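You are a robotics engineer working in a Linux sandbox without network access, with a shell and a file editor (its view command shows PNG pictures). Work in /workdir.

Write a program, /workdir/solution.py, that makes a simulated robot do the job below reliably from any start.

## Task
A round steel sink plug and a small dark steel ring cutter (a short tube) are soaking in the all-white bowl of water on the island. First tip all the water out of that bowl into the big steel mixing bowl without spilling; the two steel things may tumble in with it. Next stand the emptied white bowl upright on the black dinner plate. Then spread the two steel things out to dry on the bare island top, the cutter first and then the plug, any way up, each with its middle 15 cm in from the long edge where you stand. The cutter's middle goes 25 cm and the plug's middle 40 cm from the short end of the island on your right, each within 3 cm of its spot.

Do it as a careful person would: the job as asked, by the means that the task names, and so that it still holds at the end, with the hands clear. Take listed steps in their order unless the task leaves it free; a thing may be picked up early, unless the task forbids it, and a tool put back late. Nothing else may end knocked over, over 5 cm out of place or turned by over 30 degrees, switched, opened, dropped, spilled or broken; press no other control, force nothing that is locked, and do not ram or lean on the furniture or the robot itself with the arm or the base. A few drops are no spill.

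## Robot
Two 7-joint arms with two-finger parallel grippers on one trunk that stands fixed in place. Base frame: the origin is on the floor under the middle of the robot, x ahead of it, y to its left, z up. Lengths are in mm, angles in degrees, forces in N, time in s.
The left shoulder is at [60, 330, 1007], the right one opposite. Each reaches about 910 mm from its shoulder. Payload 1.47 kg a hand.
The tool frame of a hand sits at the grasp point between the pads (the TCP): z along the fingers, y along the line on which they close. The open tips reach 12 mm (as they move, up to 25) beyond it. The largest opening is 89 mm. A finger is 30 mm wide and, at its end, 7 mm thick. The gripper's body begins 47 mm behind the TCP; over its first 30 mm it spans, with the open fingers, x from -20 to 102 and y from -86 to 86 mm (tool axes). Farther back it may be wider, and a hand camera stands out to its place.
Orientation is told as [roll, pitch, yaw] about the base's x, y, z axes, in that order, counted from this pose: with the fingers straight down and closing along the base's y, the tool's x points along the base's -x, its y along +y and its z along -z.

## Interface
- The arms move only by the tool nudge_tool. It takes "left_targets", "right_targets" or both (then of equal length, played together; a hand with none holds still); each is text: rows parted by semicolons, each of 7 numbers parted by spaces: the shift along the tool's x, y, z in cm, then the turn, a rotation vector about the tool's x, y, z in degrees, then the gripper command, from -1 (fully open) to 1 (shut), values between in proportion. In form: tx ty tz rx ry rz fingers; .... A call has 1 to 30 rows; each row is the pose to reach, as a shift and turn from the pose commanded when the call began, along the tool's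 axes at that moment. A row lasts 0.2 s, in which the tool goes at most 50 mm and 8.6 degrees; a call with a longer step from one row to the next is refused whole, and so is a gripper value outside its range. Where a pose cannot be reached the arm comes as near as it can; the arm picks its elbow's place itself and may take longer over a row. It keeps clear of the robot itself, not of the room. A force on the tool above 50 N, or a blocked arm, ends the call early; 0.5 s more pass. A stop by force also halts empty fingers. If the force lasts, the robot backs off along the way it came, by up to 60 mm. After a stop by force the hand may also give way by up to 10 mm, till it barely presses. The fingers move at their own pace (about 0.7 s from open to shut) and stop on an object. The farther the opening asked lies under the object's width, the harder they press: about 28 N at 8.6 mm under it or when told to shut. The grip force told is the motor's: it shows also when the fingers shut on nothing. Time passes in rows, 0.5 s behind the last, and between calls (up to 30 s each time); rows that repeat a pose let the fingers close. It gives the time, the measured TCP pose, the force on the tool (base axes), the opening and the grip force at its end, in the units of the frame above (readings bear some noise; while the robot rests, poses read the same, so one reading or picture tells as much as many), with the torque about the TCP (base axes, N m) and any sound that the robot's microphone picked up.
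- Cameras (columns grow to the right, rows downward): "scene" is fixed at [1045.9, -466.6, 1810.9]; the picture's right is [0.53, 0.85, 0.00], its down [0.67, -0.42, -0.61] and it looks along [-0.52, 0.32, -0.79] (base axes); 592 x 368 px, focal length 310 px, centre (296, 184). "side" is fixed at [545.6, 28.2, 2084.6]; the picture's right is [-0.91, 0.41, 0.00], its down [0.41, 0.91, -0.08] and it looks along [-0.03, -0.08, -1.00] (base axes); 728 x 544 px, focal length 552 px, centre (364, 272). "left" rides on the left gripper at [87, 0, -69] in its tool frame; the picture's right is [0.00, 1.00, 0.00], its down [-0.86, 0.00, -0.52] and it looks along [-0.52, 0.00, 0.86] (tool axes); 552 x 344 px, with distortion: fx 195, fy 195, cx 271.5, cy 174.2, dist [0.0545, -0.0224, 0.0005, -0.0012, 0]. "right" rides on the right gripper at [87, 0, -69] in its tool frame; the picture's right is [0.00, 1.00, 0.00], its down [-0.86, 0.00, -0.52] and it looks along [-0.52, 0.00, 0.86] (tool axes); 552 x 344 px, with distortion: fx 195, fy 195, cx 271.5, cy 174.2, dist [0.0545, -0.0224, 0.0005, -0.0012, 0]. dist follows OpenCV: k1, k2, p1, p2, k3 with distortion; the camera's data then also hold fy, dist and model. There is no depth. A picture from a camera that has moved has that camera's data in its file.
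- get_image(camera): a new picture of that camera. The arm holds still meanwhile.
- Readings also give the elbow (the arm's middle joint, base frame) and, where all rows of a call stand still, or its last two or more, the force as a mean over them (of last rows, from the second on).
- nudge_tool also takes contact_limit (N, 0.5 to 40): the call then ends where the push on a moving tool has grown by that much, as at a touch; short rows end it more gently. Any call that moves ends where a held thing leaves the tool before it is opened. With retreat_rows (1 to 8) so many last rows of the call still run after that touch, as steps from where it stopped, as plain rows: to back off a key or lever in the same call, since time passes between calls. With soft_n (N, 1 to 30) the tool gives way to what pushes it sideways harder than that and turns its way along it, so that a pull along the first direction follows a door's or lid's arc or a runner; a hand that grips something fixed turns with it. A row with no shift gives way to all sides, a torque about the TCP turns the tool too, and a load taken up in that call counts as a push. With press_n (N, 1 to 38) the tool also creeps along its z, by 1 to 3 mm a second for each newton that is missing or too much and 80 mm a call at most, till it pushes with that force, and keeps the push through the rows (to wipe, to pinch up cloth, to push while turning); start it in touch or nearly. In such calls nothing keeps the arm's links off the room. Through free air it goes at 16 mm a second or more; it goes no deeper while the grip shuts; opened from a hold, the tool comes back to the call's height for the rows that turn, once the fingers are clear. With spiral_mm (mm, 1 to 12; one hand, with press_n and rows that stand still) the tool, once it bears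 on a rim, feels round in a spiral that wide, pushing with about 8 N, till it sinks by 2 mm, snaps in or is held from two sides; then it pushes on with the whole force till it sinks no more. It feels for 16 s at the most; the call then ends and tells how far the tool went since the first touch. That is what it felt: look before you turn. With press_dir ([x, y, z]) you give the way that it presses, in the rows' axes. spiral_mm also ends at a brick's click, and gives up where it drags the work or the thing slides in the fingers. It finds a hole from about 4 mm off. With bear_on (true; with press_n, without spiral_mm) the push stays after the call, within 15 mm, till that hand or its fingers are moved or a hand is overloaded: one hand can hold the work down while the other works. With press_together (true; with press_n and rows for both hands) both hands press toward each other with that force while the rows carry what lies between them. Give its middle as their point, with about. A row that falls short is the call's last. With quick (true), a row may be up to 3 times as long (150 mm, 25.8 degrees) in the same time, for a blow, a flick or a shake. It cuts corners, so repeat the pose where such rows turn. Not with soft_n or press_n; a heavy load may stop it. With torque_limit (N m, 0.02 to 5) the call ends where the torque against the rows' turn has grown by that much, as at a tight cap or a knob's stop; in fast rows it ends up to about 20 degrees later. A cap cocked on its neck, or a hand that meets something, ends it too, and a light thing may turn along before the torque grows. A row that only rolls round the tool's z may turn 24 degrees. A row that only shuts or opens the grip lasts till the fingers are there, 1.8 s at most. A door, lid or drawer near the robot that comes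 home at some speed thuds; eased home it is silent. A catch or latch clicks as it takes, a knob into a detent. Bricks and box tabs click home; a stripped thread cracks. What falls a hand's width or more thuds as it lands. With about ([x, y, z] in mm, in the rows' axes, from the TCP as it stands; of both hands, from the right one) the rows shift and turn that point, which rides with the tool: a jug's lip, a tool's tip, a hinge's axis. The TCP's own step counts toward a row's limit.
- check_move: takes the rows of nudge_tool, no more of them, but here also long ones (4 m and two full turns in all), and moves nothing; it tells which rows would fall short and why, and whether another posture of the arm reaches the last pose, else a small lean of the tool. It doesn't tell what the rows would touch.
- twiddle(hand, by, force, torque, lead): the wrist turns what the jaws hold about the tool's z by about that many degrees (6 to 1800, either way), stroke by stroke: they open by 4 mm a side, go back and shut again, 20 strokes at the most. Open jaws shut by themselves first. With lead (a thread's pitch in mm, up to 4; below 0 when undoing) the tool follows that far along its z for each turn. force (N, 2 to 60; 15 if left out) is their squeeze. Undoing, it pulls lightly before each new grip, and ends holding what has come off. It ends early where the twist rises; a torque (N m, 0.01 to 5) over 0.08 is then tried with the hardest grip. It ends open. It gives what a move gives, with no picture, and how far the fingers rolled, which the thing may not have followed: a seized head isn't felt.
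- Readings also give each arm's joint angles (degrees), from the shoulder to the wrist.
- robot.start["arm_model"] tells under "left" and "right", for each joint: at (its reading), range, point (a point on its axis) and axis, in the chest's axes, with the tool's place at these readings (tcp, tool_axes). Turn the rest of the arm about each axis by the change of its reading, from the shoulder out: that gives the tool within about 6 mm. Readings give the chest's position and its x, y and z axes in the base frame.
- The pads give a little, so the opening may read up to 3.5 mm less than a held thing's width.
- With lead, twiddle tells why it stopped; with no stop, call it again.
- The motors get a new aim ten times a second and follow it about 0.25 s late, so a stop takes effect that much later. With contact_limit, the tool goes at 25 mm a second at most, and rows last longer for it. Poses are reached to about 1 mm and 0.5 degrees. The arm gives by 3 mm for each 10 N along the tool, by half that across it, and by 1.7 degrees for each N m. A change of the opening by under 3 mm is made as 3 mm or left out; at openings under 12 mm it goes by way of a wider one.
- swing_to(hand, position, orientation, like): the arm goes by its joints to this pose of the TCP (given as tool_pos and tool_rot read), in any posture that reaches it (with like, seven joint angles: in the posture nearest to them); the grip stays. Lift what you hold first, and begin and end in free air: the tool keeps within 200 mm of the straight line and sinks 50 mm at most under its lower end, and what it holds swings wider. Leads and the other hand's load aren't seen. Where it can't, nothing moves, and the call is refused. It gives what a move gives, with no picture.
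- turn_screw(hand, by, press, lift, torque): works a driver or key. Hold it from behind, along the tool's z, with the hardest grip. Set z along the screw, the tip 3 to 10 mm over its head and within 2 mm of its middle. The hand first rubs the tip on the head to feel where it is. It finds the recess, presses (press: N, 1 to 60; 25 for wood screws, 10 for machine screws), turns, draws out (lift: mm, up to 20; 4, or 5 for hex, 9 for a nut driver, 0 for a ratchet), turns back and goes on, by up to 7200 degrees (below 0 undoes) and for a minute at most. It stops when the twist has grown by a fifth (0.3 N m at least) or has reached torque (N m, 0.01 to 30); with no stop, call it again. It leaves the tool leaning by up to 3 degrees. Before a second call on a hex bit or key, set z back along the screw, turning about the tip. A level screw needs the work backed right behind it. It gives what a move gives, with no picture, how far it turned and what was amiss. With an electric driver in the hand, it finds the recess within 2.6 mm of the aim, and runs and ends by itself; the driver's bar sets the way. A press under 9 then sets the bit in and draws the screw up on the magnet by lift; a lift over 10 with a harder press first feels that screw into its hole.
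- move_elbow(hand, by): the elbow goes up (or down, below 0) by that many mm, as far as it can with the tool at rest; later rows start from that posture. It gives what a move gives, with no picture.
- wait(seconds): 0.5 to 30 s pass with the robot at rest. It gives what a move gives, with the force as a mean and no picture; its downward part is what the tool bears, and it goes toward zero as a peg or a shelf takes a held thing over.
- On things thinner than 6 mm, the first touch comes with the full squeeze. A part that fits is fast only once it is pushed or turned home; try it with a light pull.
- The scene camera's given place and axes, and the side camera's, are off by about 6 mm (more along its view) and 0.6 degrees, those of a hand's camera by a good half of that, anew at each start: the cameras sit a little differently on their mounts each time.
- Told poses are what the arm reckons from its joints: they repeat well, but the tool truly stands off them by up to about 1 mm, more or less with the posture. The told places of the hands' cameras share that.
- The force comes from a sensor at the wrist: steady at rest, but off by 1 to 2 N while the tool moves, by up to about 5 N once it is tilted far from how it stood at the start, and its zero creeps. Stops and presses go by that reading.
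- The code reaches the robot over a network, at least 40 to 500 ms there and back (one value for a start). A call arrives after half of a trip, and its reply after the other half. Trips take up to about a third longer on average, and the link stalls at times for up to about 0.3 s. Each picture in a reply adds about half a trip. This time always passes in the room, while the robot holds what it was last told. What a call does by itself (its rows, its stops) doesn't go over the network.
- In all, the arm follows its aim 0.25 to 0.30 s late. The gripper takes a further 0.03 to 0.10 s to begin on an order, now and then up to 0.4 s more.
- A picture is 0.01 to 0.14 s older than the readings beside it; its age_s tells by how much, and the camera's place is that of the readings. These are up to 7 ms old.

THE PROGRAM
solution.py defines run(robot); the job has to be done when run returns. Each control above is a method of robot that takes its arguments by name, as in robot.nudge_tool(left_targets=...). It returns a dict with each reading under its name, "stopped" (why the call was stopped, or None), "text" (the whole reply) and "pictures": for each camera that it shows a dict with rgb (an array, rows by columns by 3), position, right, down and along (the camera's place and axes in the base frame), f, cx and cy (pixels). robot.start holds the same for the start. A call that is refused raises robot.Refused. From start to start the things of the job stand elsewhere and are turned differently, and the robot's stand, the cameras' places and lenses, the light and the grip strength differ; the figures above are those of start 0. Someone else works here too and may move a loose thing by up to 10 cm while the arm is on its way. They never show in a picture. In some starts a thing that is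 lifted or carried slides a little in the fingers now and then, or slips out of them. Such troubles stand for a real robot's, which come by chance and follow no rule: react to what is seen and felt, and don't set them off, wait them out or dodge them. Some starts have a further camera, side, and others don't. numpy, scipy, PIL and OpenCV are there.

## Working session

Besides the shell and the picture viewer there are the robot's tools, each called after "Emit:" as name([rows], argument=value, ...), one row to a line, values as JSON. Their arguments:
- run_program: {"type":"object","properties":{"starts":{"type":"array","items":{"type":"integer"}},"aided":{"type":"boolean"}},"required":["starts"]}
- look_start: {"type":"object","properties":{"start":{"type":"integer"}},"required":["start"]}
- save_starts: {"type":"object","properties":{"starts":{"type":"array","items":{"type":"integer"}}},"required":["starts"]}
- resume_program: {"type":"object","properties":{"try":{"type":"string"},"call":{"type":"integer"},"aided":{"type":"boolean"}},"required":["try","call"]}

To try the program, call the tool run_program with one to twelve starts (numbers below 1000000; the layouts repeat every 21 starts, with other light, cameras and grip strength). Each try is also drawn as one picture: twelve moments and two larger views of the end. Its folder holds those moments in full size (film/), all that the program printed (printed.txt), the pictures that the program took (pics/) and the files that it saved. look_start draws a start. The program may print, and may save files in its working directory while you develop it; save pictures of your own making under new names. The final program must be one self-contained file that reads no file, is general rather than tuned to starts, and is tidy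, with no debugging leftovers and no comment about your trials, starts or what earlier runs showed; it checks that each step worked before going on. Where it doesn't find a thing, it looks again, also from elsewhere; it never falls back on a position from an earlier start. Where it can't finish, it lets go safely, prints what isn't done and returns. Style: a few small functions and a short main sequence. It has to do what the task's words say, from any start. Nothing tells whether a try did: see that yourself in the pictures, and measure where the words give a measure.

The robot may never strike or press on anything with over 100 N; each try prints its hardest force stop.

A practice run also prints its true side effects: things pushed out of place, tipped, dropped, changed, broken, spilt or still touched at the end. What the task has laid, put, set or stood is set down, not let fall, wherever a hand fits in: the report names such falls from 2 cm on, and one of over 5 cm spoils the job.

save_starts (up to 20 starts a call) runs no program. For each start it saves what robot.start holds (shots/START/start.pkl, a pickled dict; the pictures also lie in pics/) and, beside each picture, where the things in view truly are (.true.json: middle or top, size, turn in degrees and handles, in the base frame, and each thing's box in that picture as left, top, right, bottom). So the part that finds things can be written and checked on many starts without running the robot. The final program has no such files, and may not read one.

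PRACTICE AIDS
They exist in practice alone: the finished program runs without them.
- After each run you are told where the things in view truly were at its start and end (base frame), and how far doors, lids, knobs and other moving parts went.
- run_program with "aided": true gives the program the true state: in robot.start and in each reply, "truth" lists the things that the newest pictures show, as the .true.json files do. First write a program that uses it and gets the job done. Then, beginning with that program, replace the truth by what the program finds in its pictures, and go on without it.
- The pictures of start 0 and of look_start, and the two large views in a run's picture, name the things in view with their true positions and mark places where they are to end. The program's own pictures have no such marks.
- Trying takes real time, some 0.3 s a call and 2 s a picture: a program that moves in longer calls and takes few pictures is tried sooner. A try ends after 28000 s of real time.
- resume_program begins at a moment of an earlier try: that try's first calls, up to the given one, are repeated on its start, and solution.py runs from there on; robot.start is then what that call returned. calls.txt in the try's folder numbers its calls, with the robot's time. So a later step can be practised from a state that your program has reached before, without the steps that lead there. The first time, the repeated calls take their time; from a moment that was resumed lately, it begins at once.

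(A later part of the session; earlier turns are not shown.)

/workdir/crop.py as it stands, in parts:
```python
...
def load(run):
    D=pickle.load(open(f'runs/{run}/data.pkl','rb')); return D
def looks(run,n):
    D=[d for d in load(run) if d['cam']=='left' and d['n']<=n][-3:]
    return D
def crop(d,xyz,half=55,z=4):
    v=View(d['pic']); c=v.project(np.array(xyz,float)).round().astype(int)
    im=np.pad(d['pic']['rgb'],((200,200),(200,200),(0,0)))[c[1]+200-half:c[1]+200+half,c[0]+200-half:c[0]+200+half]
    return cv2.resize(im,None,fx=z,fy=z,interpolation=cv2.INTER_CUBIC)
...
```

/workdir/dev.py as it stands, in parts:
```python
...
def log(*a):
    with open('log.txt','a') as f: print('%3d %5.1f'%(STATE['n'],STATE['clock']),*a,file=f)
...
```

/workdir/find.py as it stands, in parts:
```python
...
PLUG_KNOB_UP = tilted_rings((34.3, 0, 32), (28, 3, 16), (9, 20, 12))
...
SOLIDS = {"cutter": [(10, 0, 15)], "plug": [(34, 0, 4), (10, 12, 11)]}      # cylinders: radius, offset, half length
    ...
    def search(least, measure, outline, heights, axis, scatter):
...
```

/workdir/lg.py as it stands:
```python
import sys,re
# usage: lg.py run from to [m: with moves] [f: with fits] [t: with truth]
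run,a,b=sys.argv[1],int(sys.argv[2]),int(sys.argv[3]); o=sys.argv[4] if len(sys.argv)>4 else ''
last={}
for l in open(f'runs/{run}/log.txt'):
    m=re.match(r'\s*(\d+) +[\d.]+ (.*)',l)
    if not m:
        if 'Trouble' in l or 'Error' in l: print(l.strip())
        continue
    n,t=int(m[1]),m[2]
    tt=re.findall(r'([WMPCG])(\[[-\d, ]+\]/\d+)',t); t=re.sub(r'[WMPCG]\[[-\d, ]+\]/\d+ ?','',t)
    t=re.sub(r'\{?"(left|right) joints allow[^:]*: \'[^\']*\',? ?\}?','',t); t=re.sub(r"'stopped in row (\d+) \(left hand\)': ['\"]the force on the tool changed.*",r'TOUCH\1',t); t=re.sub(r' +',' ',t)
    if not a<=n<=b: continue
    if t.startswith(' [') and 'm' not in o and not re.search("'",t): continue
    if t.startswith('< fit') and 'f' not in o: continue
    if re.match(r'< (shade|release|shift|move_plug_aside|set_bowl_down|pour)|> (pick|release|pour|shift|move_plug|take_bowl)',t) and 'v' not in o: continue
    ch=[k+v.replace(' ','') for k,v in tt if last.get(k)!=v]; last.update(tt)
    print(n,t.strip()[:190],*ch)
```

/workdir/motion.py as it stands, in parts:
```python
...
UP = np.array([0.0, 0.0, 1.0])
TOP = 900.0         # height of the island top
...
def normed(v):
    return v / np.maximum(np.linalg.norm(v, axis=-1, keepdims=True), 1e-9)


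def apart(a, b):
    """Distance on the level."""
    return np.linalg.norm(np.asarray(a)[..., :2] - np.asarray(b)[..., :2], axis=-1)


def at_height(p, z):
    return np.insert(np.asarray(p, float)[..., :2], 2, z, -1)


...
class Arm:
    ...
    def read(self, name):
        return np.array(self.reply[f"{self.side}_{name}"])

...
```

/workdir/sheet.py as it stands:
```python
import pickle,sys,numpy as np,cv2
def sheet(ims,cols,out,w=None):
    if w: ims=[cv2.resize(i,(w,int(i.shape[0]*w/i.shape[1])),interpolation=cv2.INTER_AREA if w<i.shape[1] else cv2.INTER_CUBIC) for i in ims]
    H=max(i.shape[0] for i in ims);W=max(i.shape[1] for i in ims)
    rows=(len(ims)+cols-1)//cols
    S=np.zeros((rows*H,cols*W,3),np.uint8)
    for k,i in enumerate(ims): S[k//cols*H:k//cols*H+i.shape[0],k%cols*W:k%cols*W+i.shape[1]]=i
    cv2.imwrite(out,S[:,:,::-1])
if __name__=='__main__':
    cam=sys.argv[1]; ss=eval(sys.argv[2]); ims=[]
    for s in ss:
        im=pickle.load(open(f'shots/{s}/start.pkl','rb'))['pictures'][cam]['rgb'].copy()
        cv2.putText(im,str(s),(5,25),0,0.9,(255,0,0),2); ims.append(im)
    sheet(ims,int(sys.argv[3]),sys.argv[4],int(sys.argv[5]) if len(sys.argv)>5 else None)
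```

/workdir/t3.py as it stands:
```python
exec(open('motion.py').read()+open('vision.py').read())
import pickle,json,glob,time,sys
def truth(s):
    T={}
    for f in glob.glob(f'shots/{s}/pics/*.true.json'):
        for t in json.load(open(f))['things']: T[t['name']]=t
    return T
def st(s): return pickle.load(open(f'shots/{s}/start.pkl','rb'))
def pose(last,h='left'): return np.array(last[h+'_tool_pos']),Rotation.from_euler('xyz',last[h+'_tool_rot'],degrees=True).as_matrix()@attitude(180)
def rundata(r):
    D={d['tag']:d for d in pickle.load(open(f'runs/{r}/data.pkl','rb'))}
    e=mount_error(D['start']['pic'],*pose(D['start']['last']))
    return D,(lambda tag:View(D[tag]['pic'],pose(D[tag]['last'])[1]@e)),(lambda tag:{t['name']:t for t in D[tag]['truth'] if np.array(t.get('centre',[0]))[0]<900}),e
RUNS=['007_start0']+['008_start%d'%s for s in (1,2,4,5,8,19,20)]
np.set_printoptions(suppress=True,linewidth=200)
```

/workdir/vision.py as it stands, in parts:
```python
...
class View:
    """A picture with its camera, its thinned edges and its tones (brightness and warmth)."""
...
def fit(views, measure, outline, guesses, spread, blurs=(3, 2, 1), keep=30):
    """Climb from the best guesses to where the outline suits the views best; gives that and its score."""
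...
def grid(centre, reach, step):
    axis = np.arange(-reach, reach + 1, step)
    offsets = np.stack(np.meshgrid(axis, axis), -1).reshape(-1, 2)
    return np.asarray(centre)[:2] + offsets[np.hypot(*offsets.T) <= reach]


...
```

Emit:
run_program(starts=[22,53,11,24,25,26], aided=true)

```text
start 22: the program ran to its end; ended at 346 s after 214 calls; force stops 0; side effects: none; picture: runs/022_start22/film.png
truly, at the start (base frame, mm): cereal bowl middle [610.0, 20.0, 934.0], turned -90.0 degrees; steel mixing bowl middle [545.0, 312.0, 962.0], turned 96.0 degrees; dinner plate middle [830.0, -50.0, 912.0], turned -90.0 degrees; dark steel cookie cutter middle [610.0, -2.0, 930.0], turned -90.0 degrees; concrete island top top [814.0, 680.0, 900.0], turned -90.0 degrees; plug middle [610.0, 20.0, 921.0], turned -90.0 degrees
truly, at the end (base frame, mm): cereal bowl middle [832.0, -43.0, 940.0], turned -88.0 degrees; steel mixing bowl middle [547.0, 311.0, 962.0], turned 96.0 degrees; dinner plate middle [830.0, -50.0, 912.0], turned -90.0 degrees; dark steel cookie cutter middle [542.0, -158.0, 910.0], turned -134.0 degrees; concrete island top top [814.0, 680.0, 900.0], turned -90.0 degrees; plug middle [534.0, -10.0, 913.0], turned -156.0 degrees
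truly, parts that move: top right island unit pan drawer slides from 0 (shut) to 685 (open) mm: 0 at the start, 0 to 0 on the way, 0 at the end; middle right island unit pan drawer slides from 0 (shut) to 685 (open) mm: 0 at the start, 0 to 0 on the way, 0 at the end

start 53: the program ran to its end; ended at 241 s after 138 calls; force stops 0; side effects: mixing bowl was pushed out of place; picture: runs/022_start53/film.png
truly, at the start (base frame, mm): cereal bowl middle [560.0, -30.0, 934.0], turned -90.0 degrees; steel mixing bowl middle [536.0, 533.0, 963.0], turned 117.0 degrees; dinner plate middle [780.0, -100.0, 912.0], turned -90.0 degrees; dark steel cookie cutter middle [560.0, -52.0, 930.0], turned -90.0 degrees; concrete island top top [764.0, 630.0, 900.0], turned -90.0 degrees; plug middle [560.0, -30.0, 921.0], turned -90.0 degrees
truly, at the end (base frame, mm): cereal bowl middle [775.0, -95.0, 940.0], turned -87.0 degrees; steel mixing bowl middle [527.0, 534.0, 962.0], turned 23.0 degrees; dinner plate middle [780.0, -100.0, 912.0], turned -90.0 degrees; concrete island top top [764.0, 630.0, 900.0], turned -90.0 degrees; plug middle [518.0, 567.0, 934.0], turned 71.0 degrees
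truly, parts that move: top right island unit pan drawer slides from 0 (shut) to 685 (open) mm: 0 at the start, 0 to 0 on the way, 0 at the end; middle right island unit pan drawer slides from 0 (shut) to 685 (open) mm: 0 at the start, 0 to 0 on the way, 0 at the end
Stopped: the hand cannot get to [ 548.  561. 1070.]. Not done: lay out the cutter; lay out the plug.

start 11: the program ran to its end; ended at 523 s after 319 calls; force stops 0; side effects: mixing bowl was pushed out of place; picture: runs/022_start11/film.png
truly, at the start (base frame, mm): cereal bowl middle [560.0, -30.0, 934.0], turned -90.0 degrees; steel mixing bowl middle [536.0, 533.0, 963.0], turned 117.0 degrees; dinner plate middle [780.0, -100.0, 912.0], turned -90.0 degrees; dark steel cookie cutter middle [560.0, -52.0, 930.0], turned -90.0 degrees; concrete island top top [764.0, 630.0, 900.0], turned -90.0 degrees; plug middle [560.0, -30.0, 921.0], turned -90.0 degrees
truly, at the end (base frame, mm): cereal bowl middle [783.0, -97.0, 940.0], turned -81.0 degrees; steel mixing bowl middle [525.0, 532.0, 962.0], turned 4.0 degrees; dinner plate middle [780.0, -100.0, 912.0], turned -90.0 degrees; dark steel cookie cutter middle [483.0, -210.0, 910.0], turned 38.0 degrees; plug middle [483.0, -61.0, 913.0], turned 31.0 degrees
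truly, parts that move: top right island unit pan drawer slides from 0 (shut) to 685 (open) mm: 0 at the start, 0 to 0 on the way, 0 at the end; middle right island unit pan drawer slides from 0 (shut) to 685 (open) mm: 0 at the start, 0 to 0 on the way, 0 at the end; right middle island unit door turns from 0 (shut) to 108 (open) degrees: 0 at the start, 0 to 0 on the way, 0 at the end

start 24: the program ran to its end; ended at 407 s after 258 calls; force stops 0; side effects: none; picture: runs/022_start24/film.png
truly, at the start (base frame, mm): cereal bowl middle [560.0, -30.0, 934.0], turned -90.0 degrees; steel mixing bowl middle [477.0, 312.0, 962.0], turned -80.0 degrees; dinner plate middle [780.0, -100.0, 912.0], turned -90.0 degrees; dark steel cookie cutter middle [560.0, -52.0, 930.0], turned -90.0 degrees; concrete island top top [764.0, 630.0, 900.0], turned -90.0 degrees; plug middle [560.0, -30.0, 921.0], turned -90.0 degrees
truly, at the end (base frame, mm): cereal bowl middle [776.0, -92.0, 940.0], turned -83.0 degrees; steel mixing bowl middle [473.0, 315.0, 962.0], turned -80.0 degrees; dinner plate middle [780.0, -100.0, 912.0], turned -90.0 degrees; dark steel cookie cutter middle [482.0, -213.0, 910.0], turned 38.0 degrees; concrete island top top [764.0, 630.0, 900.0], turned -90.0 degrees; plug middle [485.0, -60.0, 913.0], turned -56.0 degrees
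truly, parts that move: top right island unit pan drawer slides from 0 (shut) to 685 (open) mm: 0 at the start, 0 to 0 on the way, 0 at the end; middle right island unit pan drawer slides from 0 (shut) to 685 (open) mm: 0 at the start, 0 to 0 on the way, 0 at the end

start 25: the program ran to its end; ended at 282 s after 177 calls; force stops 0; side effects: none; picture: runs/022_start25/film.png
truly, at the start (base frame, mm): cereal bowl middle [560.0, 70.0, 934.0], turned -90.0 degrees; steel mixing bowl middle [464.0, 406.0, 962.0], turned 171.0 degrees; dinner plate middle [780.0, 0.0, 912.0], turned -90.0 degrees; dark steel cookie cutter middle [560.0, 48.0, 930.0], turned -90.0 degrees; concrete island top top [764.0, 730.0, 900.0], turned -90.0 degrees; plug middle [560.0, 70.0, 921.0], turned -90.0 degrees
truly, at the end (base frame, mm): cereal bowl middle [784.0, 4.0, 940.0], turned -87.0 degrees; steel mixing bowl middle [464.0, 406.0, 962.0], turned 171.0 degrees; dinner plate middle [780.0, 0.0, 912.0], turned -90.0 degrees; dark steel cookie cutter middle [476.0, -120.0, 910.0], turned -137.0 degrees; concrete island top top [764.0, 730.0, 900.0], turned -90.0 degrees; plug middle [478.0, 37.0, 913.0], turned -32.0 degrees
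truly, parts that move: top right island unit pan drawer slides from 0 (shut) to 685 (open) mm: 0 at the start, 0 to 0 on the way, 0 at the end; middle right island unit pan drawer slides from 0 (shut) to 685 (open) mm: 0 at the start, 0 to 0 on the way, 0 at the end

start 26: the program ran to its end; ended at 349 s after 207 calls; force stops 0; side effects: none; picture: runs/022_start26/film.png
truly, at the start (base frame, mm): cereal bowl middle [452.0, 481.0, 934.0], turned -45.0 degrees; steel mixing bowl middle [133.0, 658.0, 962.0], turned 163.0 degrees; dinner plate middle [657.0, 587.0, 912.0], turned -45.0 degrees; dark steel cookie cutter middle [468.0, 465.0, 930.0], turned -45.0 degrees; concrete island top top [130.0, 1092.0, 900.0], turned -45.0 degrees; plug middle [452.0, 481.0, 921.0], turned -45.0 degrees
truly, at the end (base frame, mm): cereal bowl middle [654.0, 593.0, 940.0], turned -44.0 degrees; steel mixing bowl middle [133.0, 658.0, 962.0], turned 163.0 degrees; dinner plate middle [657.0, 587.0, 912.0], turned -45.0 degrees; dark steel cookie cutter middle [525.0, 295.0, 910.0], turned -4.0 degrees; concrete island top top [130.0, 1092.0, 900.0], turned -45.0 degrees; plug middle [414.0, 401.0, 913.0], turned 70.0 degrees
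truly, parts that move: top right island unit pan drawer slides from 0 (shut) to 685 (open) mm: 0 at the start, 0 to 0 on the way, 0 at the end; middle right island unit pan drawer slides from 0 (shut) to 685 (open) mm: 0 at the start, 0 to 0 on the way, 0 at the end
```

```bash
cd /workdir && python3 lg.py 022_start53 28 140 m | cut -c1-200 | awk 'NR<34 || NR>60'; python3 lg.py 022_start11 100 320 | cut -c1-200 | grep -v "check:"
```

```text
28 < locate [393.9 677.7] W[560,-30,934]/0 M[394,677,963]/180 P[780,-100,912]/0 C[560,-52,930]/0 G[560,-30,921]/0
28 < drag [393.9 677.7]
28 > hook_rim (. [393.9 677.7] -0.31)
30 [ 227 678 1132] F [0.1, -0.3, -0.1] gap 88.9 q [-20, -56, -67, 144, 52, 57, -21]
31 [ 222 678 1130] F [-0.1, 0.1, -0.3] gap 88.9 q [-20, -57, -68, 145, 52, 57, -22]
33 [222 678 934] F [-0.1, -0.2, -0.2] gap 88.9 q [-2, -61, -104, 146, 42, 53, -46]
34 [282 678 933] F [-0.2, 0.1, -0.2] gap 88.9 q [7, -66, -102, 148, 48, 42, -50]
35 [283 679 946] F [-0.1, -0.1, -0.5] gap 88.9 q [6, -65, -99, 148, 49, 42, -49]
36 [ 391 678 1119] F [-0.1, -0.3, -1.2] gap 14.3 q [24, -81, -79, 142, 79, 27, -61] M[497,673,1042]/124
37 [ 391 679 1119] F [-0.2, -0.5, -1.1] gap 14.1 q [25, -80, -79, 142, 78, 28, -61] M[497,675,1042]/124
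37 < hook_rim True
37 > turn_over (. [539.7 530.2] -0.31)
38 [ 392 678 1185] F [-0.1, 0.0, -3.5] gap 14.1 q [25, -77, -69, 139, 83, 24, -55] M[497,675,1108]/123
39 [ 474 536 1175] F [-0.8, 0.1, -3.5] gap 14.1 q [28, -25, -63, 108, 31, 74, 4] M[461,546,1045]/64
40 [ 539 409 1166] F [-0.5, 0.0, -3.6] gap 14.1 q [54, 8, -64, 80, -4, 95, -10] M[536,533,1123]/8
41 [ 539 409 1040] F [-0.4, 0.0, -3.2] gap 14.1 q [56, 1, -60, 105, -11, 74, -2] M[537,533,997]/8
42 [ 539 409 1010] F [-0.3, 0.3, -2.4] gap 14.1 q [55, 2, -60, 109, -10, 69, -1] TOUCH17 M[537,533,968]/8
43 [ 540 409 1011] F [-0.4, 0.1, 0.0] gap 21.6 q [55, 2, -60, 109, -10, 69, -2] M[527,534,962]/0
44 [ 540 409 1011] F [-0.3, 0.3, 0.0] gap 31.7 q [55, 2, -60, 109, -10, 69, -2]
46 [ 540 394 1089] F [-0.5, 0.1, -0.4] gap 31.7 q [54, 1, -58, 97, -10, 82, -2]
46 < turn_over None
47 [ 540 392 1100] F [-0.4, 0.3, -0.2] gap 31.7 q [54, 1, -57, 95, -10, 84, -2]
48 [ 450 299 1230] F [-0.5, 0.1, -0.1] gap 31.7 q [54, -37, -27, 109, -28, 82, 26]
49 [ 450 300 1230] F [-0.5, -0.1, 0.1] gap 31.7 q [3, -31, 2, 111, -2, 75, 5]
52 < spot_dishes ([557.5 -29.7] [ 781.7 -102.7] [528.3 533.5] False)
52 > slide_home (. [528.3 533.5] [539.7 530.2])
54 [ 512 526 1109] F [-0.4, -0.1, 0.1] gap 31.7 q [-8, -16, -13, 119, -5, 53, 4]
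57 < locate [528.3 533.4]
57 < slide_home [528.3 533.4]
57 < right_mixing_bowl [528.3 533.4]
59 [ 513 527 1111] F [-0.3, 0.0, -0.1] gap 31.7 q [-8, -17, -13, 119, -6, 52, 4]
62 < locate [528. 532.5]
64 [ 464 133 1101] F [-0.2, 0.2, -0.2] gap 31.7 q [27, -20, 0, 122, -2, 60, -71]
107 [ 685 -41 1026] F [0.2, 0.1, -0.2] gap 31.9 q [22, 33, 13, 71, -9, 52, -86]
110 < locate [770.5 -94.9]
113 < locate [ 779.5 -100.6]
113 > lay_out (. cutter [528.1 532.5] [ 480.5 -213. 900. ] [528.1 532.5])
115 [ 684 -40 1101] F [0.1, 0.2, 0.7] gap 88.9 q [23, 35, 13, 56, -9, 65, -86]
117 [ 545 419 1108] F [-0.1, 0.1, -0.1] gap 88.9 q [-1, -13, -9, 115, -2, 58, -12] W[775,-95,940]/0
118 [ 514 526 1111] F [-0.1, 0.0, 0.2] gap 88.9 q [-9, -16, -12, 119, -5, 52, 4]
121 < locate [528.3 533. ]
123 [ 462 504 1079] F [-0.1, 0.2, 0.1] gap 88.9 q [-11, -27, -11, 133, -8, 49, 6]
125 [ 485 515 1026] F [0.2, 0.1, 0.0] gap 88.9 q [-10, -20, -12, 136, -7, 39, 5]
127 [ 487 561 1026] F [0.0, -0.3, 0.1] gap 88.9 q [-10, -16, -18, 132, -4, 38, -2]
129 [ 521 485 1024] F [-0.1, 0.2, -0.1] gap 88.9 q [-8, -15, -9, 132, -8, 38, 11]
130 < spot_steel {plug:[514.2 564.5 925.23 0.56 0.12 0.82]}
131 check: left hand would fall short: row 4, 5 (row 4: the arm is stretched; short by 5.0 mm and 7.0 degrees; another posture of the arm reaches the last pose)
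132 < plan_grasp ([533.7 569. 953.7] R(y-118 l29) 19)
134 [ 521 484 1070] F [-0.3, 0.1, -0.4] gap 88.9 q [-8, -17, -8, 126, -7, 46, 10]
135 check: left hand would fall short: row 4 (row 4: the arm is stretched; short by 5.0 mm and 7.0 degrees; another posture of the arm reaches the last pose)
135 > let_go (. [557.7 -34.5])
136 [ 508 479 1100] F [0.2, -0.1, -0.5] gap 33.7 q [-8, -20, -8, 124, -7, 51, 10]
137 [ 451 299 1230] F [-0.1, 0.2, -0.2] gap 33.7 q [5, -31, 1, 110, -2, 75, 6]
138 [ 450 300 1230] F [0.0, 0.3, -0.2] gap 33.7 q [5, -31, 1, 111, -2, 75, 6]
138 < let_go None
138 END
100 < locate [784. -96.7] W[691,-49,1068]/3 M[525,532,962]/0 P[780,-100,912]/0 C[560,-55,1088]/1 G[561,-33,1079]/1
100 > set_bowl_down (. [784. -96.7] 906.00)
110 < locate [782.6 -97.4] W[950,-340,934]/0
113 < locate [ 782. -100.6]
113 > lay_out (. cutter [526. 530.2] [ 483.7 -210.1 900. ] [526. 530.2])
121 < locate [524.3 532.3] W[783,-97,940]/0
130 < spot_steel {plug:[505.1 574.31 920.58 0.21 -0.39 0.9 ] cutter:[508.81 521.85 914.4 0.73 -0.69 0. ]}
130 < covered False
131 < plan_grasp ([509.9 521.1 931.6] R(y-43 l11) 20)
139 < pick True
163 < spot_steel {cutter:[ 483.33 -211.1 910. -0.62 0.78 0. ]} C[511,282,950]/83
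163 < lay_out [524.3 532.3]
163 > lay_out (. plug [524.3 532.3] [483.4 -60.1 900. ] [524.3 532.3])
171 < locate [524.6 532.1]
180 < spot_steel {plug:[505.22 574.46 920.44 0.23 -0.37 0.9 ]}
181 < plan_grasp ([514.7 559.8 950.6] R(y-53 l12) 19)
189 < pick True
197 [494 79 969] F [-0.1, -0.1, 0.3] gap 0.0 q [39, -3, -10, 124, 4, 45, -16] 'stopped in row 15 (left hand)': 'the held thing left the tool; the commanded pose is now the measured o'} G[497,142,913]/
208 < spot_steel {}
215 < locate [524.6 532.3]
224 < spot_steel {}
235 < spot_steel {cutter:[ 483.63 -209.85 910. 0.61 -0.79 0. ]}
246 < spot_steel {}
257 < spot_steel {}
268 < spot_steel {cutter:[781.81 129.92 910. -0.96 0.27 0. ]}
279 < spot_steel {plug:[497.06 141.3 903. -0.01 0.02 1. ]}
280 < plan_grasp ([501.7 141.4 935. ] R(y-7 l1) 19)
288 < pick True G[498,142,948]/0
305 < spot_steel {plug:[483.3 -61.29 903. 0.05 -0.02 1. ] cutter:[ 483.21 -209.36 910. -0.62 0.78 0. ]} G[483,-61,913]/0
305 < lay_out [524.6 532.3]
305 > lay_out (. cutter [ 483.7 -210.1 900. ] [ 483.7 -210.1 900. ] [524.6 532.3])
316 < spot_steel {cutter:[ 483.35 -211.08 910. 0.62 -0.79 0. ]}
316 < lay_out [524.6 532.3]
316 > let_go (. [558.4 -30.3])
319 < let_go None
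319 END
```

```bash
cd /workdir && python3 lg.py 022_start24 60 320 | cut -c1-200 | grep -v "check:"; python3 lg.py 022_start22 60 320 | cut -c1-200
```

```text
61 < locate [776.1 -93.2] W[476,293,1091]/1 M[477,313,962]/0 P[780,-100,912]/0 C[560,-54,1087]/1 G[443,304,932]/27
64 < locate [ 782.1 -102.7]
64 > lay_out (. cutter [476.8 311.2] [ 483.8 -210.3 900. ] [476.8 311.2])
72 < locate [476.7 313.4]
81 < spot_steel {plug:[437.57 304.81 921.12 0.48 -0.09 0.87]}
82 < plan_grasp ([455.8 306.3 950. ] R(y62 l28) 19)
90 < pick True G[459,296,963]/28
110 < locate [476.9 313.5] G[501,319,919]/3
119 < spot_steel {plug:[501.14 318.6 907.4 -0.09 -0.03 1. ] cutter:[429.66 320.37 914.4 -0.17 -0.99 0. ]}
119 < covered False
120 < plan_grasp ([435.4 319.4 936.5] R(y-10 l16) 30)
128 < pick True M[473,315,962]/0 G[497,320,919]/2
136 [483 30 968] F [-0.2, -0.1, 0.3] gap 0.0 q [9, -1, 25, 124, 8, 42, -24] 'stopped in row 5 (left hand)': 'the held thing left the tool; the commanded pose is now the measured o'} C[475,63,910]/90
147 < spot_steel {cutter:[474.69 63.2 910. -0.79 -0.62 0. ]}
147 < covered False
148 < plan_grasp ([475.5 63.9 927.1] R(y-142 l0) 20)
157 < pick False C[470,9,910]/90
169 < spot_steel {cutter:[469.83 9.47 910. 0.03 1. 0. ]}
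169 < covered False
170 < plan_grasp ([469.9 11.2 927. ] R(y-92 l0) 20)
178 < pick True C[469,10,945]/90
195 < spot_steel {cutter:[ 481.94 -213.11 910. -0.62 0.78 0. ]} C[482,-213,910]/90
195 < lay_out [476.9 313.5]
195 > lay_out (. plug [476.9 313.5] [484.3 -60.3 900. ] [476.9 313.5])
202 < locate [473. 315.1]
211 < spot_steel {plug:[496.83 320.2 907.4 -0.05 0. 1. ]}
212 < plan_grasp ([490.7 316.5 939.1] R(y-139 l3) 19)
221 < pick True G[495,321,952]/2
244 < spot_steel {plug:[484.54 -60.06 903. 0.05 -0.02 1. ] cutter:[ 481.21 -212.89 910. -0.63 0.77 0. ]} G[485,-60,913]/0
244 < lay_out [473. 315.1]
244 > lay_out (. cutter [ 483.8 -210.3 900. ] [ 483.8 -210.3 900. ] [473. 315.1])
255 < spot_steel {cutter:[ 481.8 -213.38 910. -0.63 0.78 0. ]}
255 < lay_out [473. 315.1]
255 > let_go (. [565.3 -35.9])
258 < let_go None
258 END
61 < locate [834.6 -45.2] W[546,295,1090]/2 M[545,312,962]/0 P[830,-50,912]/0 C[546,369,921]/125 G[540,352,937]/45
64 < locate [832.9 -50.1]
64 > lay_out (. cutter [547.2 311.1] [ 534.5 -160.7 900. ] [547.2 311.1])
72 < locate [547.2 312.8]
81 < spot_steel {plug:[542.98 358.37 931.01 -0.08 -0.73 0.68]}
82 < plan_grasp ([539.6 332.1 951.2] R(y75 l42) 19)
90 < pick True C[547,369,921]/125 G[546,351,972]/43
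109 < locate [547. 312.9] G[550,289,917]/0
118 < spot_steel {plug:[552.15 288.65 907.4 -0.02 0.05 1. ] cutter:[549.33 369.67 919.72 0.55 -0.84 0. ]}
118 < covered False
119 < plan_grasp ([553.2 355.7 938.8] R(y126 l30) 20)
128 < pick True C[543,365,955]/126
152 < spot_steel {cutter:[ 544.04 -158.88 910. -0.73 0.69 0. ]} C[542,-158,910]/90
152 < lay_out [547. 312.9]
152 > lay_out (. plug [547. 312.9] [534.1 -10.7 900. ] [547. 312.9])
159 < locate [547.1 313.1]
168 < spot_steel {plug:[552.18 288.55 907.4 -0.04 0.01 1. ]}
169 < plan_grasp ([552.8 291.8 939.5] R(y59 l2) 19)
177 < pick True M[547,311,962]/0 G[550,290,951]/0
200 < spot_steel {plug:[535.73 -10.69 903. 0.04 -0.03 1. ] cutter:[ 544.63 -158.46 910. 0.73 -0.68 0. ]} G[534,-10,913]/0
200 < lay_out [547.1 313.1]
200 > lay_out (. cutter [ 534.5 -160.7 900. ] [ 534.5 -160.7 900. ] [547.1 313.1])
211 < spot_steel {cutter:[ 544.31 -159.08 910. -0.72 0.7 0. ]}
211 < lay_out [547.1 313.1]
211 > let_go (. [607.6 16.8])
214 < let_go None
214 END
```

```bash
cd /workdir && python3 lg.py 022_start24 148 158 m | cut -c1-220; python3 lg.py 022_start11 197 280 f | cut -c1-150 | awk '$1==208 || $1==268 || $1==279 || $1==257'; cat crop.py; cat pics.py
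```

```text
148 < plan_grasp ([475.5 63.9 927.1] R(y-142 l0) 20) W[476,293,1091]/1 M[473,315,962]/0 P[780,-100,912]/0 C[475,63,910]/90 G[497,320,919]/2
150 [ 443 4 1070] F [0.2, -0.6, 0.7] gap 88.8 q [8, -16, 31, 123, 9, 46, -2]
152 [ 477 64 1070] F [-0.5, -0.4, -0.3] gap 34.6 q [12, 4, 21, 96, 0, 81, -109]
153 [476 64 962] F [-0.5, 0.1, -0.2] gap 34.6 q [12, 6, 21, 112, -1, 64, -108] C[470,9,910]/90
154 [475 64 927] F [-0.3, -0.5, -0.2] gap 34.6 q [12, 8, 20, 115, -2, 58, -108]
155 [475 64 927] F [-0.4, -0.3, -0.4] gap 0.0 q [13, 7, 21, 115, -3, 58, -107]
156 [475 64 927] F [-0.6, -0.1, -0.4] gap 34.6 q [13, 7, 21, 115, -3, 58, -107]
157 [476 64 963] F [-0.4, -0.3, -0.5] gap 34.6 q [12, 5, 21, 112, -2, 64, -108]
157 < pick False
208 < fit ([497.5 142.21 904.45 0.01 -0.01 1.53] 0.52)
208 < fit ([497.88 140.82 903.9 -0.16 0.39 -1.13] 0.44)
208 < fit ([518.85 146.85 910. 0.24 -1.38 0. ] 0.23)
208 < fit ([519.66 148.16 909.54 -0.01 0.66 -0.73] 0.27)
208 < fit ([495.02 122.27 915. 0. 0. 1. ] 0.20)
208 < spot_steel {}
257 < fit ([497.66 142.1 904.88 0.01 -0.01 1.17] 0.51)
257 < fit ([498.09 140.6 904. -0.16 0.39 -1.23] 0.44)
257 < fit ([518.87 146.86 910. -0.22 1.05 0. ] 0.22)
257 < fit ([519.6 148.29 910.05 0.05 -0.59 0.55] 0.26)
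257 < fit ([499.32 139.75 915. 0. 0. 1. ] 0.27)
257 < spot_steel {}
268 < fit ([700.3 -7.44 902.15 -0.7 0.92 -0.33] 0.39)
268 < fit ([709.34 146.01 908.46 -0.12 -0.98 -0.24] 0.49)
268 < fit ([781.81 129.92 910. -0.84 0.24 0. ] 0.48)
268 < fit ([791.18 126.37 914.9 -0.87 -0.26 0.95] 0.56)
268 < fit ([776.85 126.62 915. 0. 0. 1. ] 0.18)
268 < spot_steel {cutter:[781.81 129.92 910. -0.96 0.27 0. ]}
279 < fit ([497.06 141.3 900.72 -0.01 0.02 1.01] 0.56)
279 < fit ([497.69 142.2 904.19 -0.19 0.01 -1.44] 0.44)
279 < fit ([421.25 187.34 910. -1.07 0.5 0. ] 0.15)
279 < fit ([516.91 134.65 911.48 0.06 0.64 0.94] 0.26)
279 < fit ([454.11 356.67 915. 0. 0. 1. ] 0.08)
279 < spot_steel {plug:[497.06 141.3 903. -0.01 0.02 1. ]}
exec(open('t3.py').read()); exec(open('find.py').read())
from sheet import sheet
def load(run):
    D=pickle.load(open(f'runs/{run}/data.pkl','rb')); return D
def looks(run,n):
    D=[d for d in load(run) if d['cam']=='left' and d['n']<=n][-3:]
    return D
def crop(d,xyz,half=55,z=4):
    v=View(d['pic']); c=v.project(np.array(xyz,float)).round().astype(int)
    im=np.pad(d['pic']['rgb'],((200,200),(200,200),(0,0)))[c[1]+200-half:c[1]+200+half,c[0]+200-half:c[0]+200+half]
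    return cv2.resize(im,None,fx=z,fy=z,interpolation=cv2.INTER_CUBIC)
if __name__=='__main__':
    ims=[]
    for a in sys.argv[2:]:
        run,n=a.split(':')
        for d in looks(run,int(n)):
            m=d['truth']['steel mixing bowl']['centre']; im=crop(d,[m[0],m[1],915],75,3); cv2.putText(im,a,(3,14),0,0.5,(255,0,0),1); ims.append(im)
    sheet(ims,3,sys.argv[1])
import sys,glob,cv2,numpy as np
from sheet import sheet
# usage: pics.py out cols width files...
out,cols,w=sys.argv[1],int(sys.argv[2]),int(sys.argv[3])
ims=[]
for f in sys.argv[4:]:
    im=cv2.imread(f)[:,:,::-1].copy(); cv2.putText(im,f.split('/')[1][:14]+' '+f.split('/')[-1][:-4] if '/' in f else f,(3,14),0,0.5,(255,0,0),1); ims.append(im)
sheet(ims,cols,out,w)
```

```bash
cd /workdir && cat > t25.py <<'EOF'
import glob,re,pickle,numpy as np
rows=[]
for d in sorted(glob.glob('runs/01[248]_*')+glob.glob('runs/02[1-9]_*')):
    L=open(d+'/log.txt').read().split('\n')
    for i,l in enumerate(L):
        if '< spot_steel' in l:
            fits=[re.search(r'\(\[(.*)\] (-?[\d.]+)\)',x) for x in L[i-5:i]]
            if not all(fits): continue
            T={k:np.array(eval(v),float) for k,v in re.findall(r'([WMPCG])(\[[^\]]*\])',l)}
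            g=[np.array(f.group(1).split(),float) for f in fits]; s=[float(f.group(2)) for f in fits]
            if np.hypot(*(g[0][:2]-T['M'][:2]))<110: continue
            ok=[np.hypot(*(g[k][:2]-T['G' if k<2 else 'C'][:2]))<12 for k in range(5)]
            rows.append((d[5:],int(l.split()[0]),s,ok))
for k,n in enumerate(('up','down','lying','lean','end')):
    print(n,'true',sorted(r[2][k] for r in rows if r[3][k]))
    print(n,'false',sorted((r[2][k],r[0],r[1]) for r in rows if not r[3][k])[-8:])
print(sorted((max(r[2][:2]),r[0],r[1]) for r in rows if r[3][0] or r[3][1])[:14])
EOF
python3 t25.py
```

```text
up true [0.3, 0.3, 0.3, 0.34, 0.34, 0.34, 0.35, 0.36, 0.49, 0.51, 0.52, 0.54, 0.55, 0.56, 0.56, 0.56, 0.58, 0.59, 0.6, 0.6, 0.6, 0.6, 0.61, 0.62, 0.62, 0.62, 0.62, 0.63, 0.63, 0.64, 0.64, 0.64, 0.65, 0.66]
up false [(0.35, '021_start22', 483), (0.36, '022_start24', 255), (0.39, '021_start19', 106), (0.39, '022_start11', 268), (0.44, '021_start23', 107), (0.44, '021_start23', 162), (0.44, '022_start11', 246), (0.48, '022_start24', 169)]
down true [0.33, 0.33, 0.34, 0.34, 0.35, 0.44, 0.44, 0.44, 0.45, 0.46, 0.47, 0.48, 0.52, 0.52, 0.53, 0.53, 0.54, 0.54, 0.54, 0.54, 0.55, 0.56, 0.56, 0.56, 0.67, 0.68, 0.69, 0.69, 0.7, 0.72, 0.73]
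down false [(0.43, '021_start22', 230), (0.43, '021_start22', 299), (0.43, '021_start23', 107), (0.43, '022_start11', 246), (0.44, '021_start22', 345), (0.46, '021_start23', 162), (0.49, '022_start11', 268), (0.49, '022_start24', 169)]
lying true [0.77, 0.78, 0.79, 0.79, 0.79, 0.79, 0.8, 0.8, 0.81, 0.81, 0.81, 0.81, 0.82, 0.82, 0.83, 0.83, 0.83, 0.84, 0.84, 0.84, 0.84, 0.84, 0.84, 0.84, 0.85, 0.85, 0.85, 0.85, 0.86, 0.86, 0.86, 0.86, 0.86, 0.86, 0.87, 0.87, 0.87, 0.87, 0.87, 0.87, 0.87, 0.87, 0.87, 0.87, 0.87, 0.87, 0.87, 0.87, 0.87, 0.87, 0.87, 0.87, 0.87, 0.87, 0.87, 0.87, 0.88, 0.88, 0.88, 0.88, 0.88, 0.88, 0.89, 0.9, 0.9]
lying false [(0.82, '014_start8', 147), (0.82, '021_start20', 142), (0.82, '021_start20', 197), (0.85, '021_start20', 186), (0.86, '014_start15', 148), (0.87, '014_start15', 211), (0.9, '014_start15', 198), (0.9, '018_start12', 187)]
lean true [0.79, 0.79, 0.8, 0.8, 0.81, 0.81, 0.81, 0.81, 0.82, 0.82, 0.82, 0.83, 0.83, 0.83, 0.83, 0.83, 0.84, 0.84, 0.84, 0.84, 0.85, 0.85, 0.85, 0.85, 0.85, 0.86, 0.86, 0.86, 0.86, 0.86, 0.86, 0.86, 0.87, 0.87, 0.87, 0.87, 0.87, 0.87, 0.87, 0.87, 0.87, 0.87, 0.87, 0.87, 0.88, 0.88, 0.88, 0.88, 0.88, 0.88, 0.88, 0.88, 0.88, 0.88, 0.88, 0.88, 0.88, 0.88, 0.88, 0.88, 0.88, 0.88, 0.89, 0.9, 0.9, 0.9]
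lean false [(0.82, '014_start8', 210), (0.83, '021_start20', 142), (0.83, '021_start20', 197), (0.83, '022_start11', 305), (0.87, '014_start15', 148), (0.87, '014_start15', 211), (0.9, '014_start15', 198), (0.91, '018_start12', 187)]
end true [0.15, 0.15, 0.16, 0.17, 0.17, 0.17, 0.17, 0.18, 0.19, 0.19, 0.2, 0.2, 0.2, 0.21, 0.21, 0.21, 0.21, 0.21, 0.22, 0.22, 0.22, 0.22, 0.22, 0.22, 0.22, 0.23, 0.23, 0.23, 0.23, 0.23, 0.23, 0.23, 0.23, 0.23, 0.23, 0.23, 0.23, 0.23, 0.23, 0.23, 0.24, 0.24, 0.24, 0.24, 0.24, 0.24, 0.24, 0.25, 0.25, 0.25, 0.26, 0.26, 0.28, 0.3]
end false [(0.24, '021_start20', 142), (0.24, '022_start11', 163), (0.24, '022_start11', 316), (0.24, '022_start25', 163), (0.26, '018_start32', 193), (0.26, '021_start17', 242), (0.27, '022_start11', 257), (0.28, '021_start17', 162)]
[(0.31, '014_start14', 206), (0.33, '014_start16', 174), (0.33, '022_start26', 204), (0.34, '021_start19', 161), (0.35, '014_start15', 211), (0.35, '014_start7', 207), (0.35, '021_start20', 197), (0.35, '022_start11', 316), (0.35, '022_start25', 174), (0.36, '021_start0', 161), (0.38, '022_start22', 211), (0.49, '018_start32', 250), (0.51, '022_start11', 257), (0.52, '022_start11', 208)]
```

```bash
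cd /workdir && cat > t26.py <<'EOF'
exec(open('crop.py').read().split("if __name__")[0])
ims=[]
for run,n,xyz in (('022_start11',208,(497,142,905)),('022_start11',268,(745,135,905)),('022_start11',305,(483,-61,905)),('022_start11',316,(483,-211,905))):
    for d in looks(run,n): ims.append(crop(d,xyz,60,3))
sheet(ims,3,'v/a.png')
EOF
python3 t26.py
```

```text
(no output)
```

View /workdir/v/a.png

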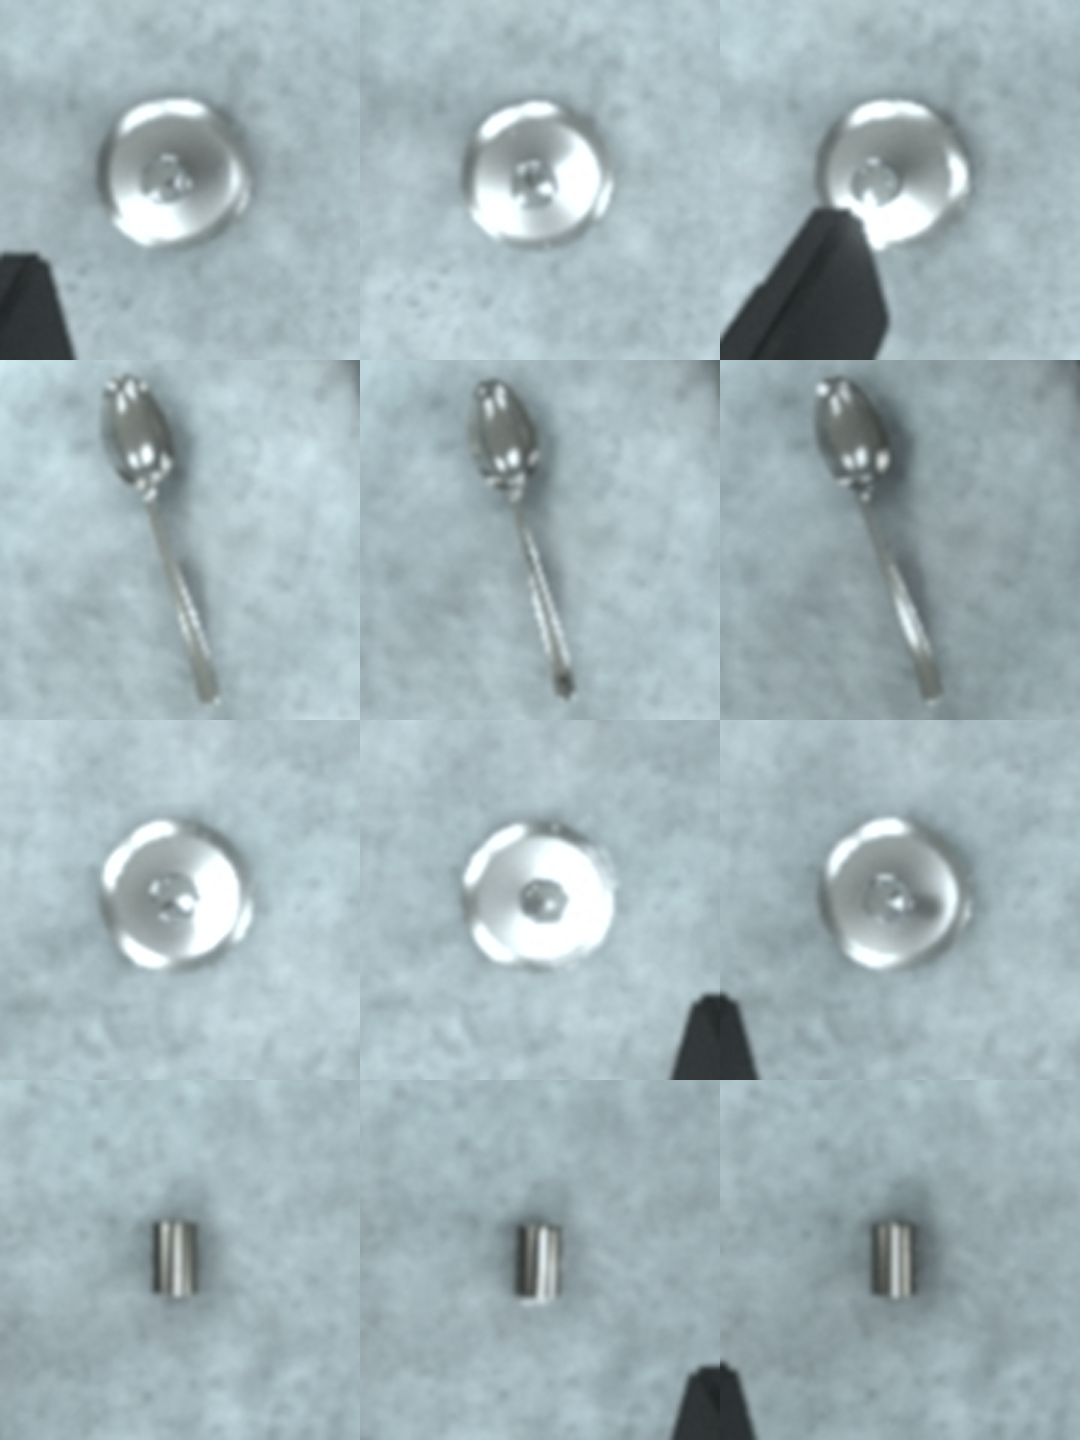

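```bash
cd /workdir && cat > t27.py <<'EOF'
import glob,pickle,re,sys,numpy as np
exec(open('motion.py').read()+open('vision.py').read()+open('find.py').read())
np.set_printoptions(suppress=True,precision=2,linewidth=200)
from multiprocessing import Pool
def one(d):
    L=open(d+'/log.txt').read().split('\n'); D=[x for x in pickle.load(open(d+'/data.pkl','rb')) if x['cam']=='left']
    out=[]; last=None
    for i,l in enumerate(L):
        if '< spot_steel' in l:
            n=int(l.split()[0]); T={k:np.array(eval(v),float) for k,v in re.findall(r'([WMPCG])(\[[^\]]*\])',l)}
            vs=[View(x['pic']) for x in D if x['n']<=n][-3:]
            v=vs[0]; c=v.eye+v.axes[:,2]*(910-v.eye[2])/v.axes[2,2]
            if apart(c,T['M'])<110 or (d.endswith('021_start22') and n>200): continue
            xy=c[:2]+grid((0,0),80,1)*1.6
            gs=np.hstack([at_height(xy,903),np.tile(UP,(len(xy),1))])
            g,s=fit(vs,View.edginess,PLUG_KNOB_UP,gs,np.array([2.5,2.5,0,0,0,0]),(4,3,2,1))
            fits=[float(re.search(r' (-?[\d.]+)\)',x).group(1)) for x in L[i-5:i]]
            out.append((round(s,2),d[5:],n,fits[:2],int(apart(g,T['G'])),int(apart(c,T['G'])),re.search(r'G\[[^\]]*\]/\d+',l).group(0)))
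    return out
R=sum(Pool(4).map(one,sorted(glob.glob('runs/01[48]_*')+glob.glob('runs/02[1-9]_*'))),[])
for r in sorted(R):
    if r[0]>0.2: print(*r)
EOF
time python3 t27.py
```

```text
0.22 021_start19 161 [0.27, 0.34] 17 134 G[479, -61, 913]/180
0.23 022_start26 204 [0.29, 0.33] 18 137 G[414, 401, 913]/180
0.25 021_start18 163 [0.33, 0.38] 15 134 G[482, 39, 913]/180
0.25 021_start23 162 [0.44, 0.46] 13 133 G[532, 36, 913]/180
0.27 014_start15 211 [0.27, 0.35] 15 137 G[531, -11, 913]/180
0.27 022_start25 174 [0.34, 0.35] 14 136 G[478, 37, 913]/180
0.28 021_start17 242 [0.35, 0.39] 11 135 G[480, -62, 913]/180
0.29 014_start8 210 [0.32, 0.31] 6 134 G[528, -20, 913]/0
0.34 014_start14 206 [0.3, 0.31] 0 135 G[531, -12, 913]/0
0.34 022_start11 316 [0.34, 0.35] 4 134 G[483, -61, 913]/0
0.35 014_start7 207 [0.3, 0.35] 4 136 G[478, 37, 913]/0
0.36 014_start16 174 [0.3, 0.33] 9 136 G[536, 38, 913]/0
0.36 014_start9 174 [0.3, 0.33] 0 135 G[483, 41, 913]/0
0.37 022_start22 211 [0.34, 0.38] 9 136 G[534, -10, 913]/0
0.38 021_start20 197 [0.35, 0.34] 2 134 G[481, -12, 913]/0
0.38 022_start24 255 [0.36, 0.4] 3 135 G[485, -60, 913]/0
0.4 021_start0 161 [0.36, 0.34] 1 136 G[530, -61, 913]/0
0.41 014_start13 210 [0.35, 0.4] 0 133 G[479, -58, 913]/0
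0.42 021_start19 150 [0.56, 0.68] 2 14 G[479, -61, 913]/180
0.43 022_start26 193 [0.54, 0.67] 1 12 G[414, 401, 913]/180
0.44 021_start18 152 [0.6, 0.7] 4 18 G[482, 39, 913]/180
0.46 022_start11 257 [0.51, 0.44] 3 59 G[497, 142, 913]/0
0.47 021_start17 231 [0.6, 0.69] 0 15 G[480, -62, 913]/180
0.48 021_start23 151 [0.62, 0.73] 3 13 G[532, 36, 913]/180
0.48 022_start11 208 [0.52, 0.44] 3 59 G[497, 142, 913]/0
0.49 014_start15 198 [0.6, 0.69] 2 16 G[531, -11, 913]/180
0.52 014_start8 197 [0.55, 0.48] 7 23 G[528, -20, 913]/0
0.53 022_start25 163 [0.6, 0.72] 3 15 G[478, 37, 913]/180
0.54 021_start53 260 [0.56, 0.47] 2 27 G[488, 95, 913]/0
0.55 022_start11 279 [0.56, 0.44] 2 117 G[497, 142, 913]/0
0.57 018_start32 250 [0.49, 0.45] 3 130 G[485, -63, 913]/0
0.58 014_start14 193 [0.59, 0.52] 1 21 G[531, -12, 913]/0
0.59 018_start12 187 [0.62, 0.53] 1 12 G[328, -208, 913]/0
0.59 022_start11 305 [0.61, 0.52] 2 15 G[483, -61, 913]/0
0.6 014_start16 161 [0.63, 0.54] 4 19 G[536, 38, 913]/0
0.6 018_start12 198 [0.58, 0.46] 1 131 G[328, -208, 913]/0
0.6 018_start32 239 [0.62, 0.53] 3 26 G[485, -63, 913]/0
0.61 014_start9 161 [0.62, 0.56] 0 19 G[483, 41, 913]/0
0.62 014_start7 194 [0.63, 0.54] 4 16 G[478, 37, 913]/0
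0.62 021_start20 186 [0.64, 0.54] 2 19 G[481, -12, 913]/0
0.62 022_start22 200 [0.64, 0.55] 7 15 G[534, -10, 913]/0
0.63 022_start24 244 [0.64, 0.54] 2 15 G[485, -60, 913]/0
0.64 014_start13 197 [0.65, 0.56] 1 22 G[479, -58, 913]/0
0.65 021_start0 150 [0.66, 0.56] 2 11 G[530, -61, 913]/0
real	2m14.723s
user	3m57.582s
sys	0m6.045s
```

```bash
cd /workdir && cat >> t25.py <<'EOF'
print()
exec(open('motion.py').read()+open('vision.py').read()+open('find.py').read())
np.set_printoptions(suppress=True,precision=2,linewidth=200)
def lowest(name,g):
    a=normed(g[3:]); return min(g[2]+h*a[2]-half*abs(a[2])-r*np.hypot(*a[:2]) for r,h,half in SOLIDS[name])-TOP
out=[]
for d in sorted(glob.glob('runs/01[248]_*')+glob.glob('runs/02[1-9]_*')):
    L=open(d+'/log.txt').read().split('\n')
    for i,l in enumerate(L):
        if '< spot_steel' in l:
            fits=[re.search(r'\(\[(.*)\] (-?[\d.]+)\)',x) for x in L[i-5:i]]
            if not all(fits): continue
            T={k:np.array(eval(v),float) for k,v in re.findall(r'([WMPCG])(\[[^\]]*\])',l)}
            g=[np.array(f.group(1).split(),float) for f in fits]; s=[float(f.group(2)) for f in fits]
            if np.hypot(*(g[0][:2]-T['M'][:2]))<110: continue
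            k=int(s[1]>s[0]); gg=g[k].copy(); gg[2]=max(gg[2],TOP+(3,15)[k])
            if s[k]>0.36: out.append((int(apart(gg,T['G'])<12),s[k],k,round(float(lowest('plug',gg)),1)))
print(sorted(out))
EOF
python3 t25.py | tail -1
```

```text
[(0, 0.37, 1, -19.2), (0, 0.37, 1, -19.0), (0, 0.38, 1, -19.2), (0, 0.38, 1, -19.1), (0, 0.38, 1, -19.1), (0, 0.38, 1, -18.8), (0, 0.38, 1, 12.1), (0, 0.39, 0, -3.4), (0, 0.39, 1, -19.2), (0, 0.39, 1, -19.2), (0, 0.39, 1, -19.2), (0, 0.39, 1, -19.1), (0, 0.4, 1, -19.2), (0, 0.4, 1, -19.2), (0, 0.4, 1, -19.2), (0, 0.4, 1, -19.2), (0, 0.4, 1, -19.0), (0, 0.41, 1, -19.2), (0, 0.41, 1, -19.1), (0, 0.41, 1, -19.1), (0, 0.41, 1, -19.0), (0, 0.41, 1, -19.0), (0, 0.42, 1, -19.1), (0, 0.42, 1, -19.1), (0, 0.42, 1, -19.1), (0, 0.42, 1, -19.1), (0, 0.42, 1, -19.0), (0, 0.42, 1, -19.0), (0, 0.42, 1, -19.0), (0, 0.42, 1, -19.0), (0, 0.43, 1, -19.2), (0, 0.43, 1, -19.1), (0, 0.43, 1, -19.1), (0, 0.44, 0, -29.3), (0, 0.44, 0, -19.5), (0, 0.44, 1, -19.0), (0, 0.46, 1, -3.3), (0, 0.49, 1, -19.1), (0, 0.49, 1, -19.0), (1, 0.49, 0, 11.3), (1, 0.51, 0, 0.5), (1, 0.52, 0, 0.1), (1, 0.55, 0, -3.0), (1, 0.56, 0, -1.8), (1, 0.56, 0, -1.6), (1, 0.58, 0, 1.6), (1, 0.59, 0, -3.1), (1, 0.61, 0, -2.9), (1, 0.62, 0, -3.2), (1, 0.62, 0, -2.4), (1, 0.62, 0, -1.7), (1, 0.63, 0, -2.9), (1, 0.63, 0, -2.1), (1, 0.64, 0, -3.2), (1, 0.64, 0, -2.7), (1, 0.64, 0, -2.5), (1, 0.65, 0, -3.1), (1, 0.66, 0, -2.0), (1, 0.67, 1, 1.4), (1, 0.68, 1, 0.8), (1, 0.69, 1, -0.5), (1, 0.69, 1, 2.9), (1, 0.7, 1, 0.1), (1, 0.72, 1, 0.8), (1, 0.73, 1, 0.3)]
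```

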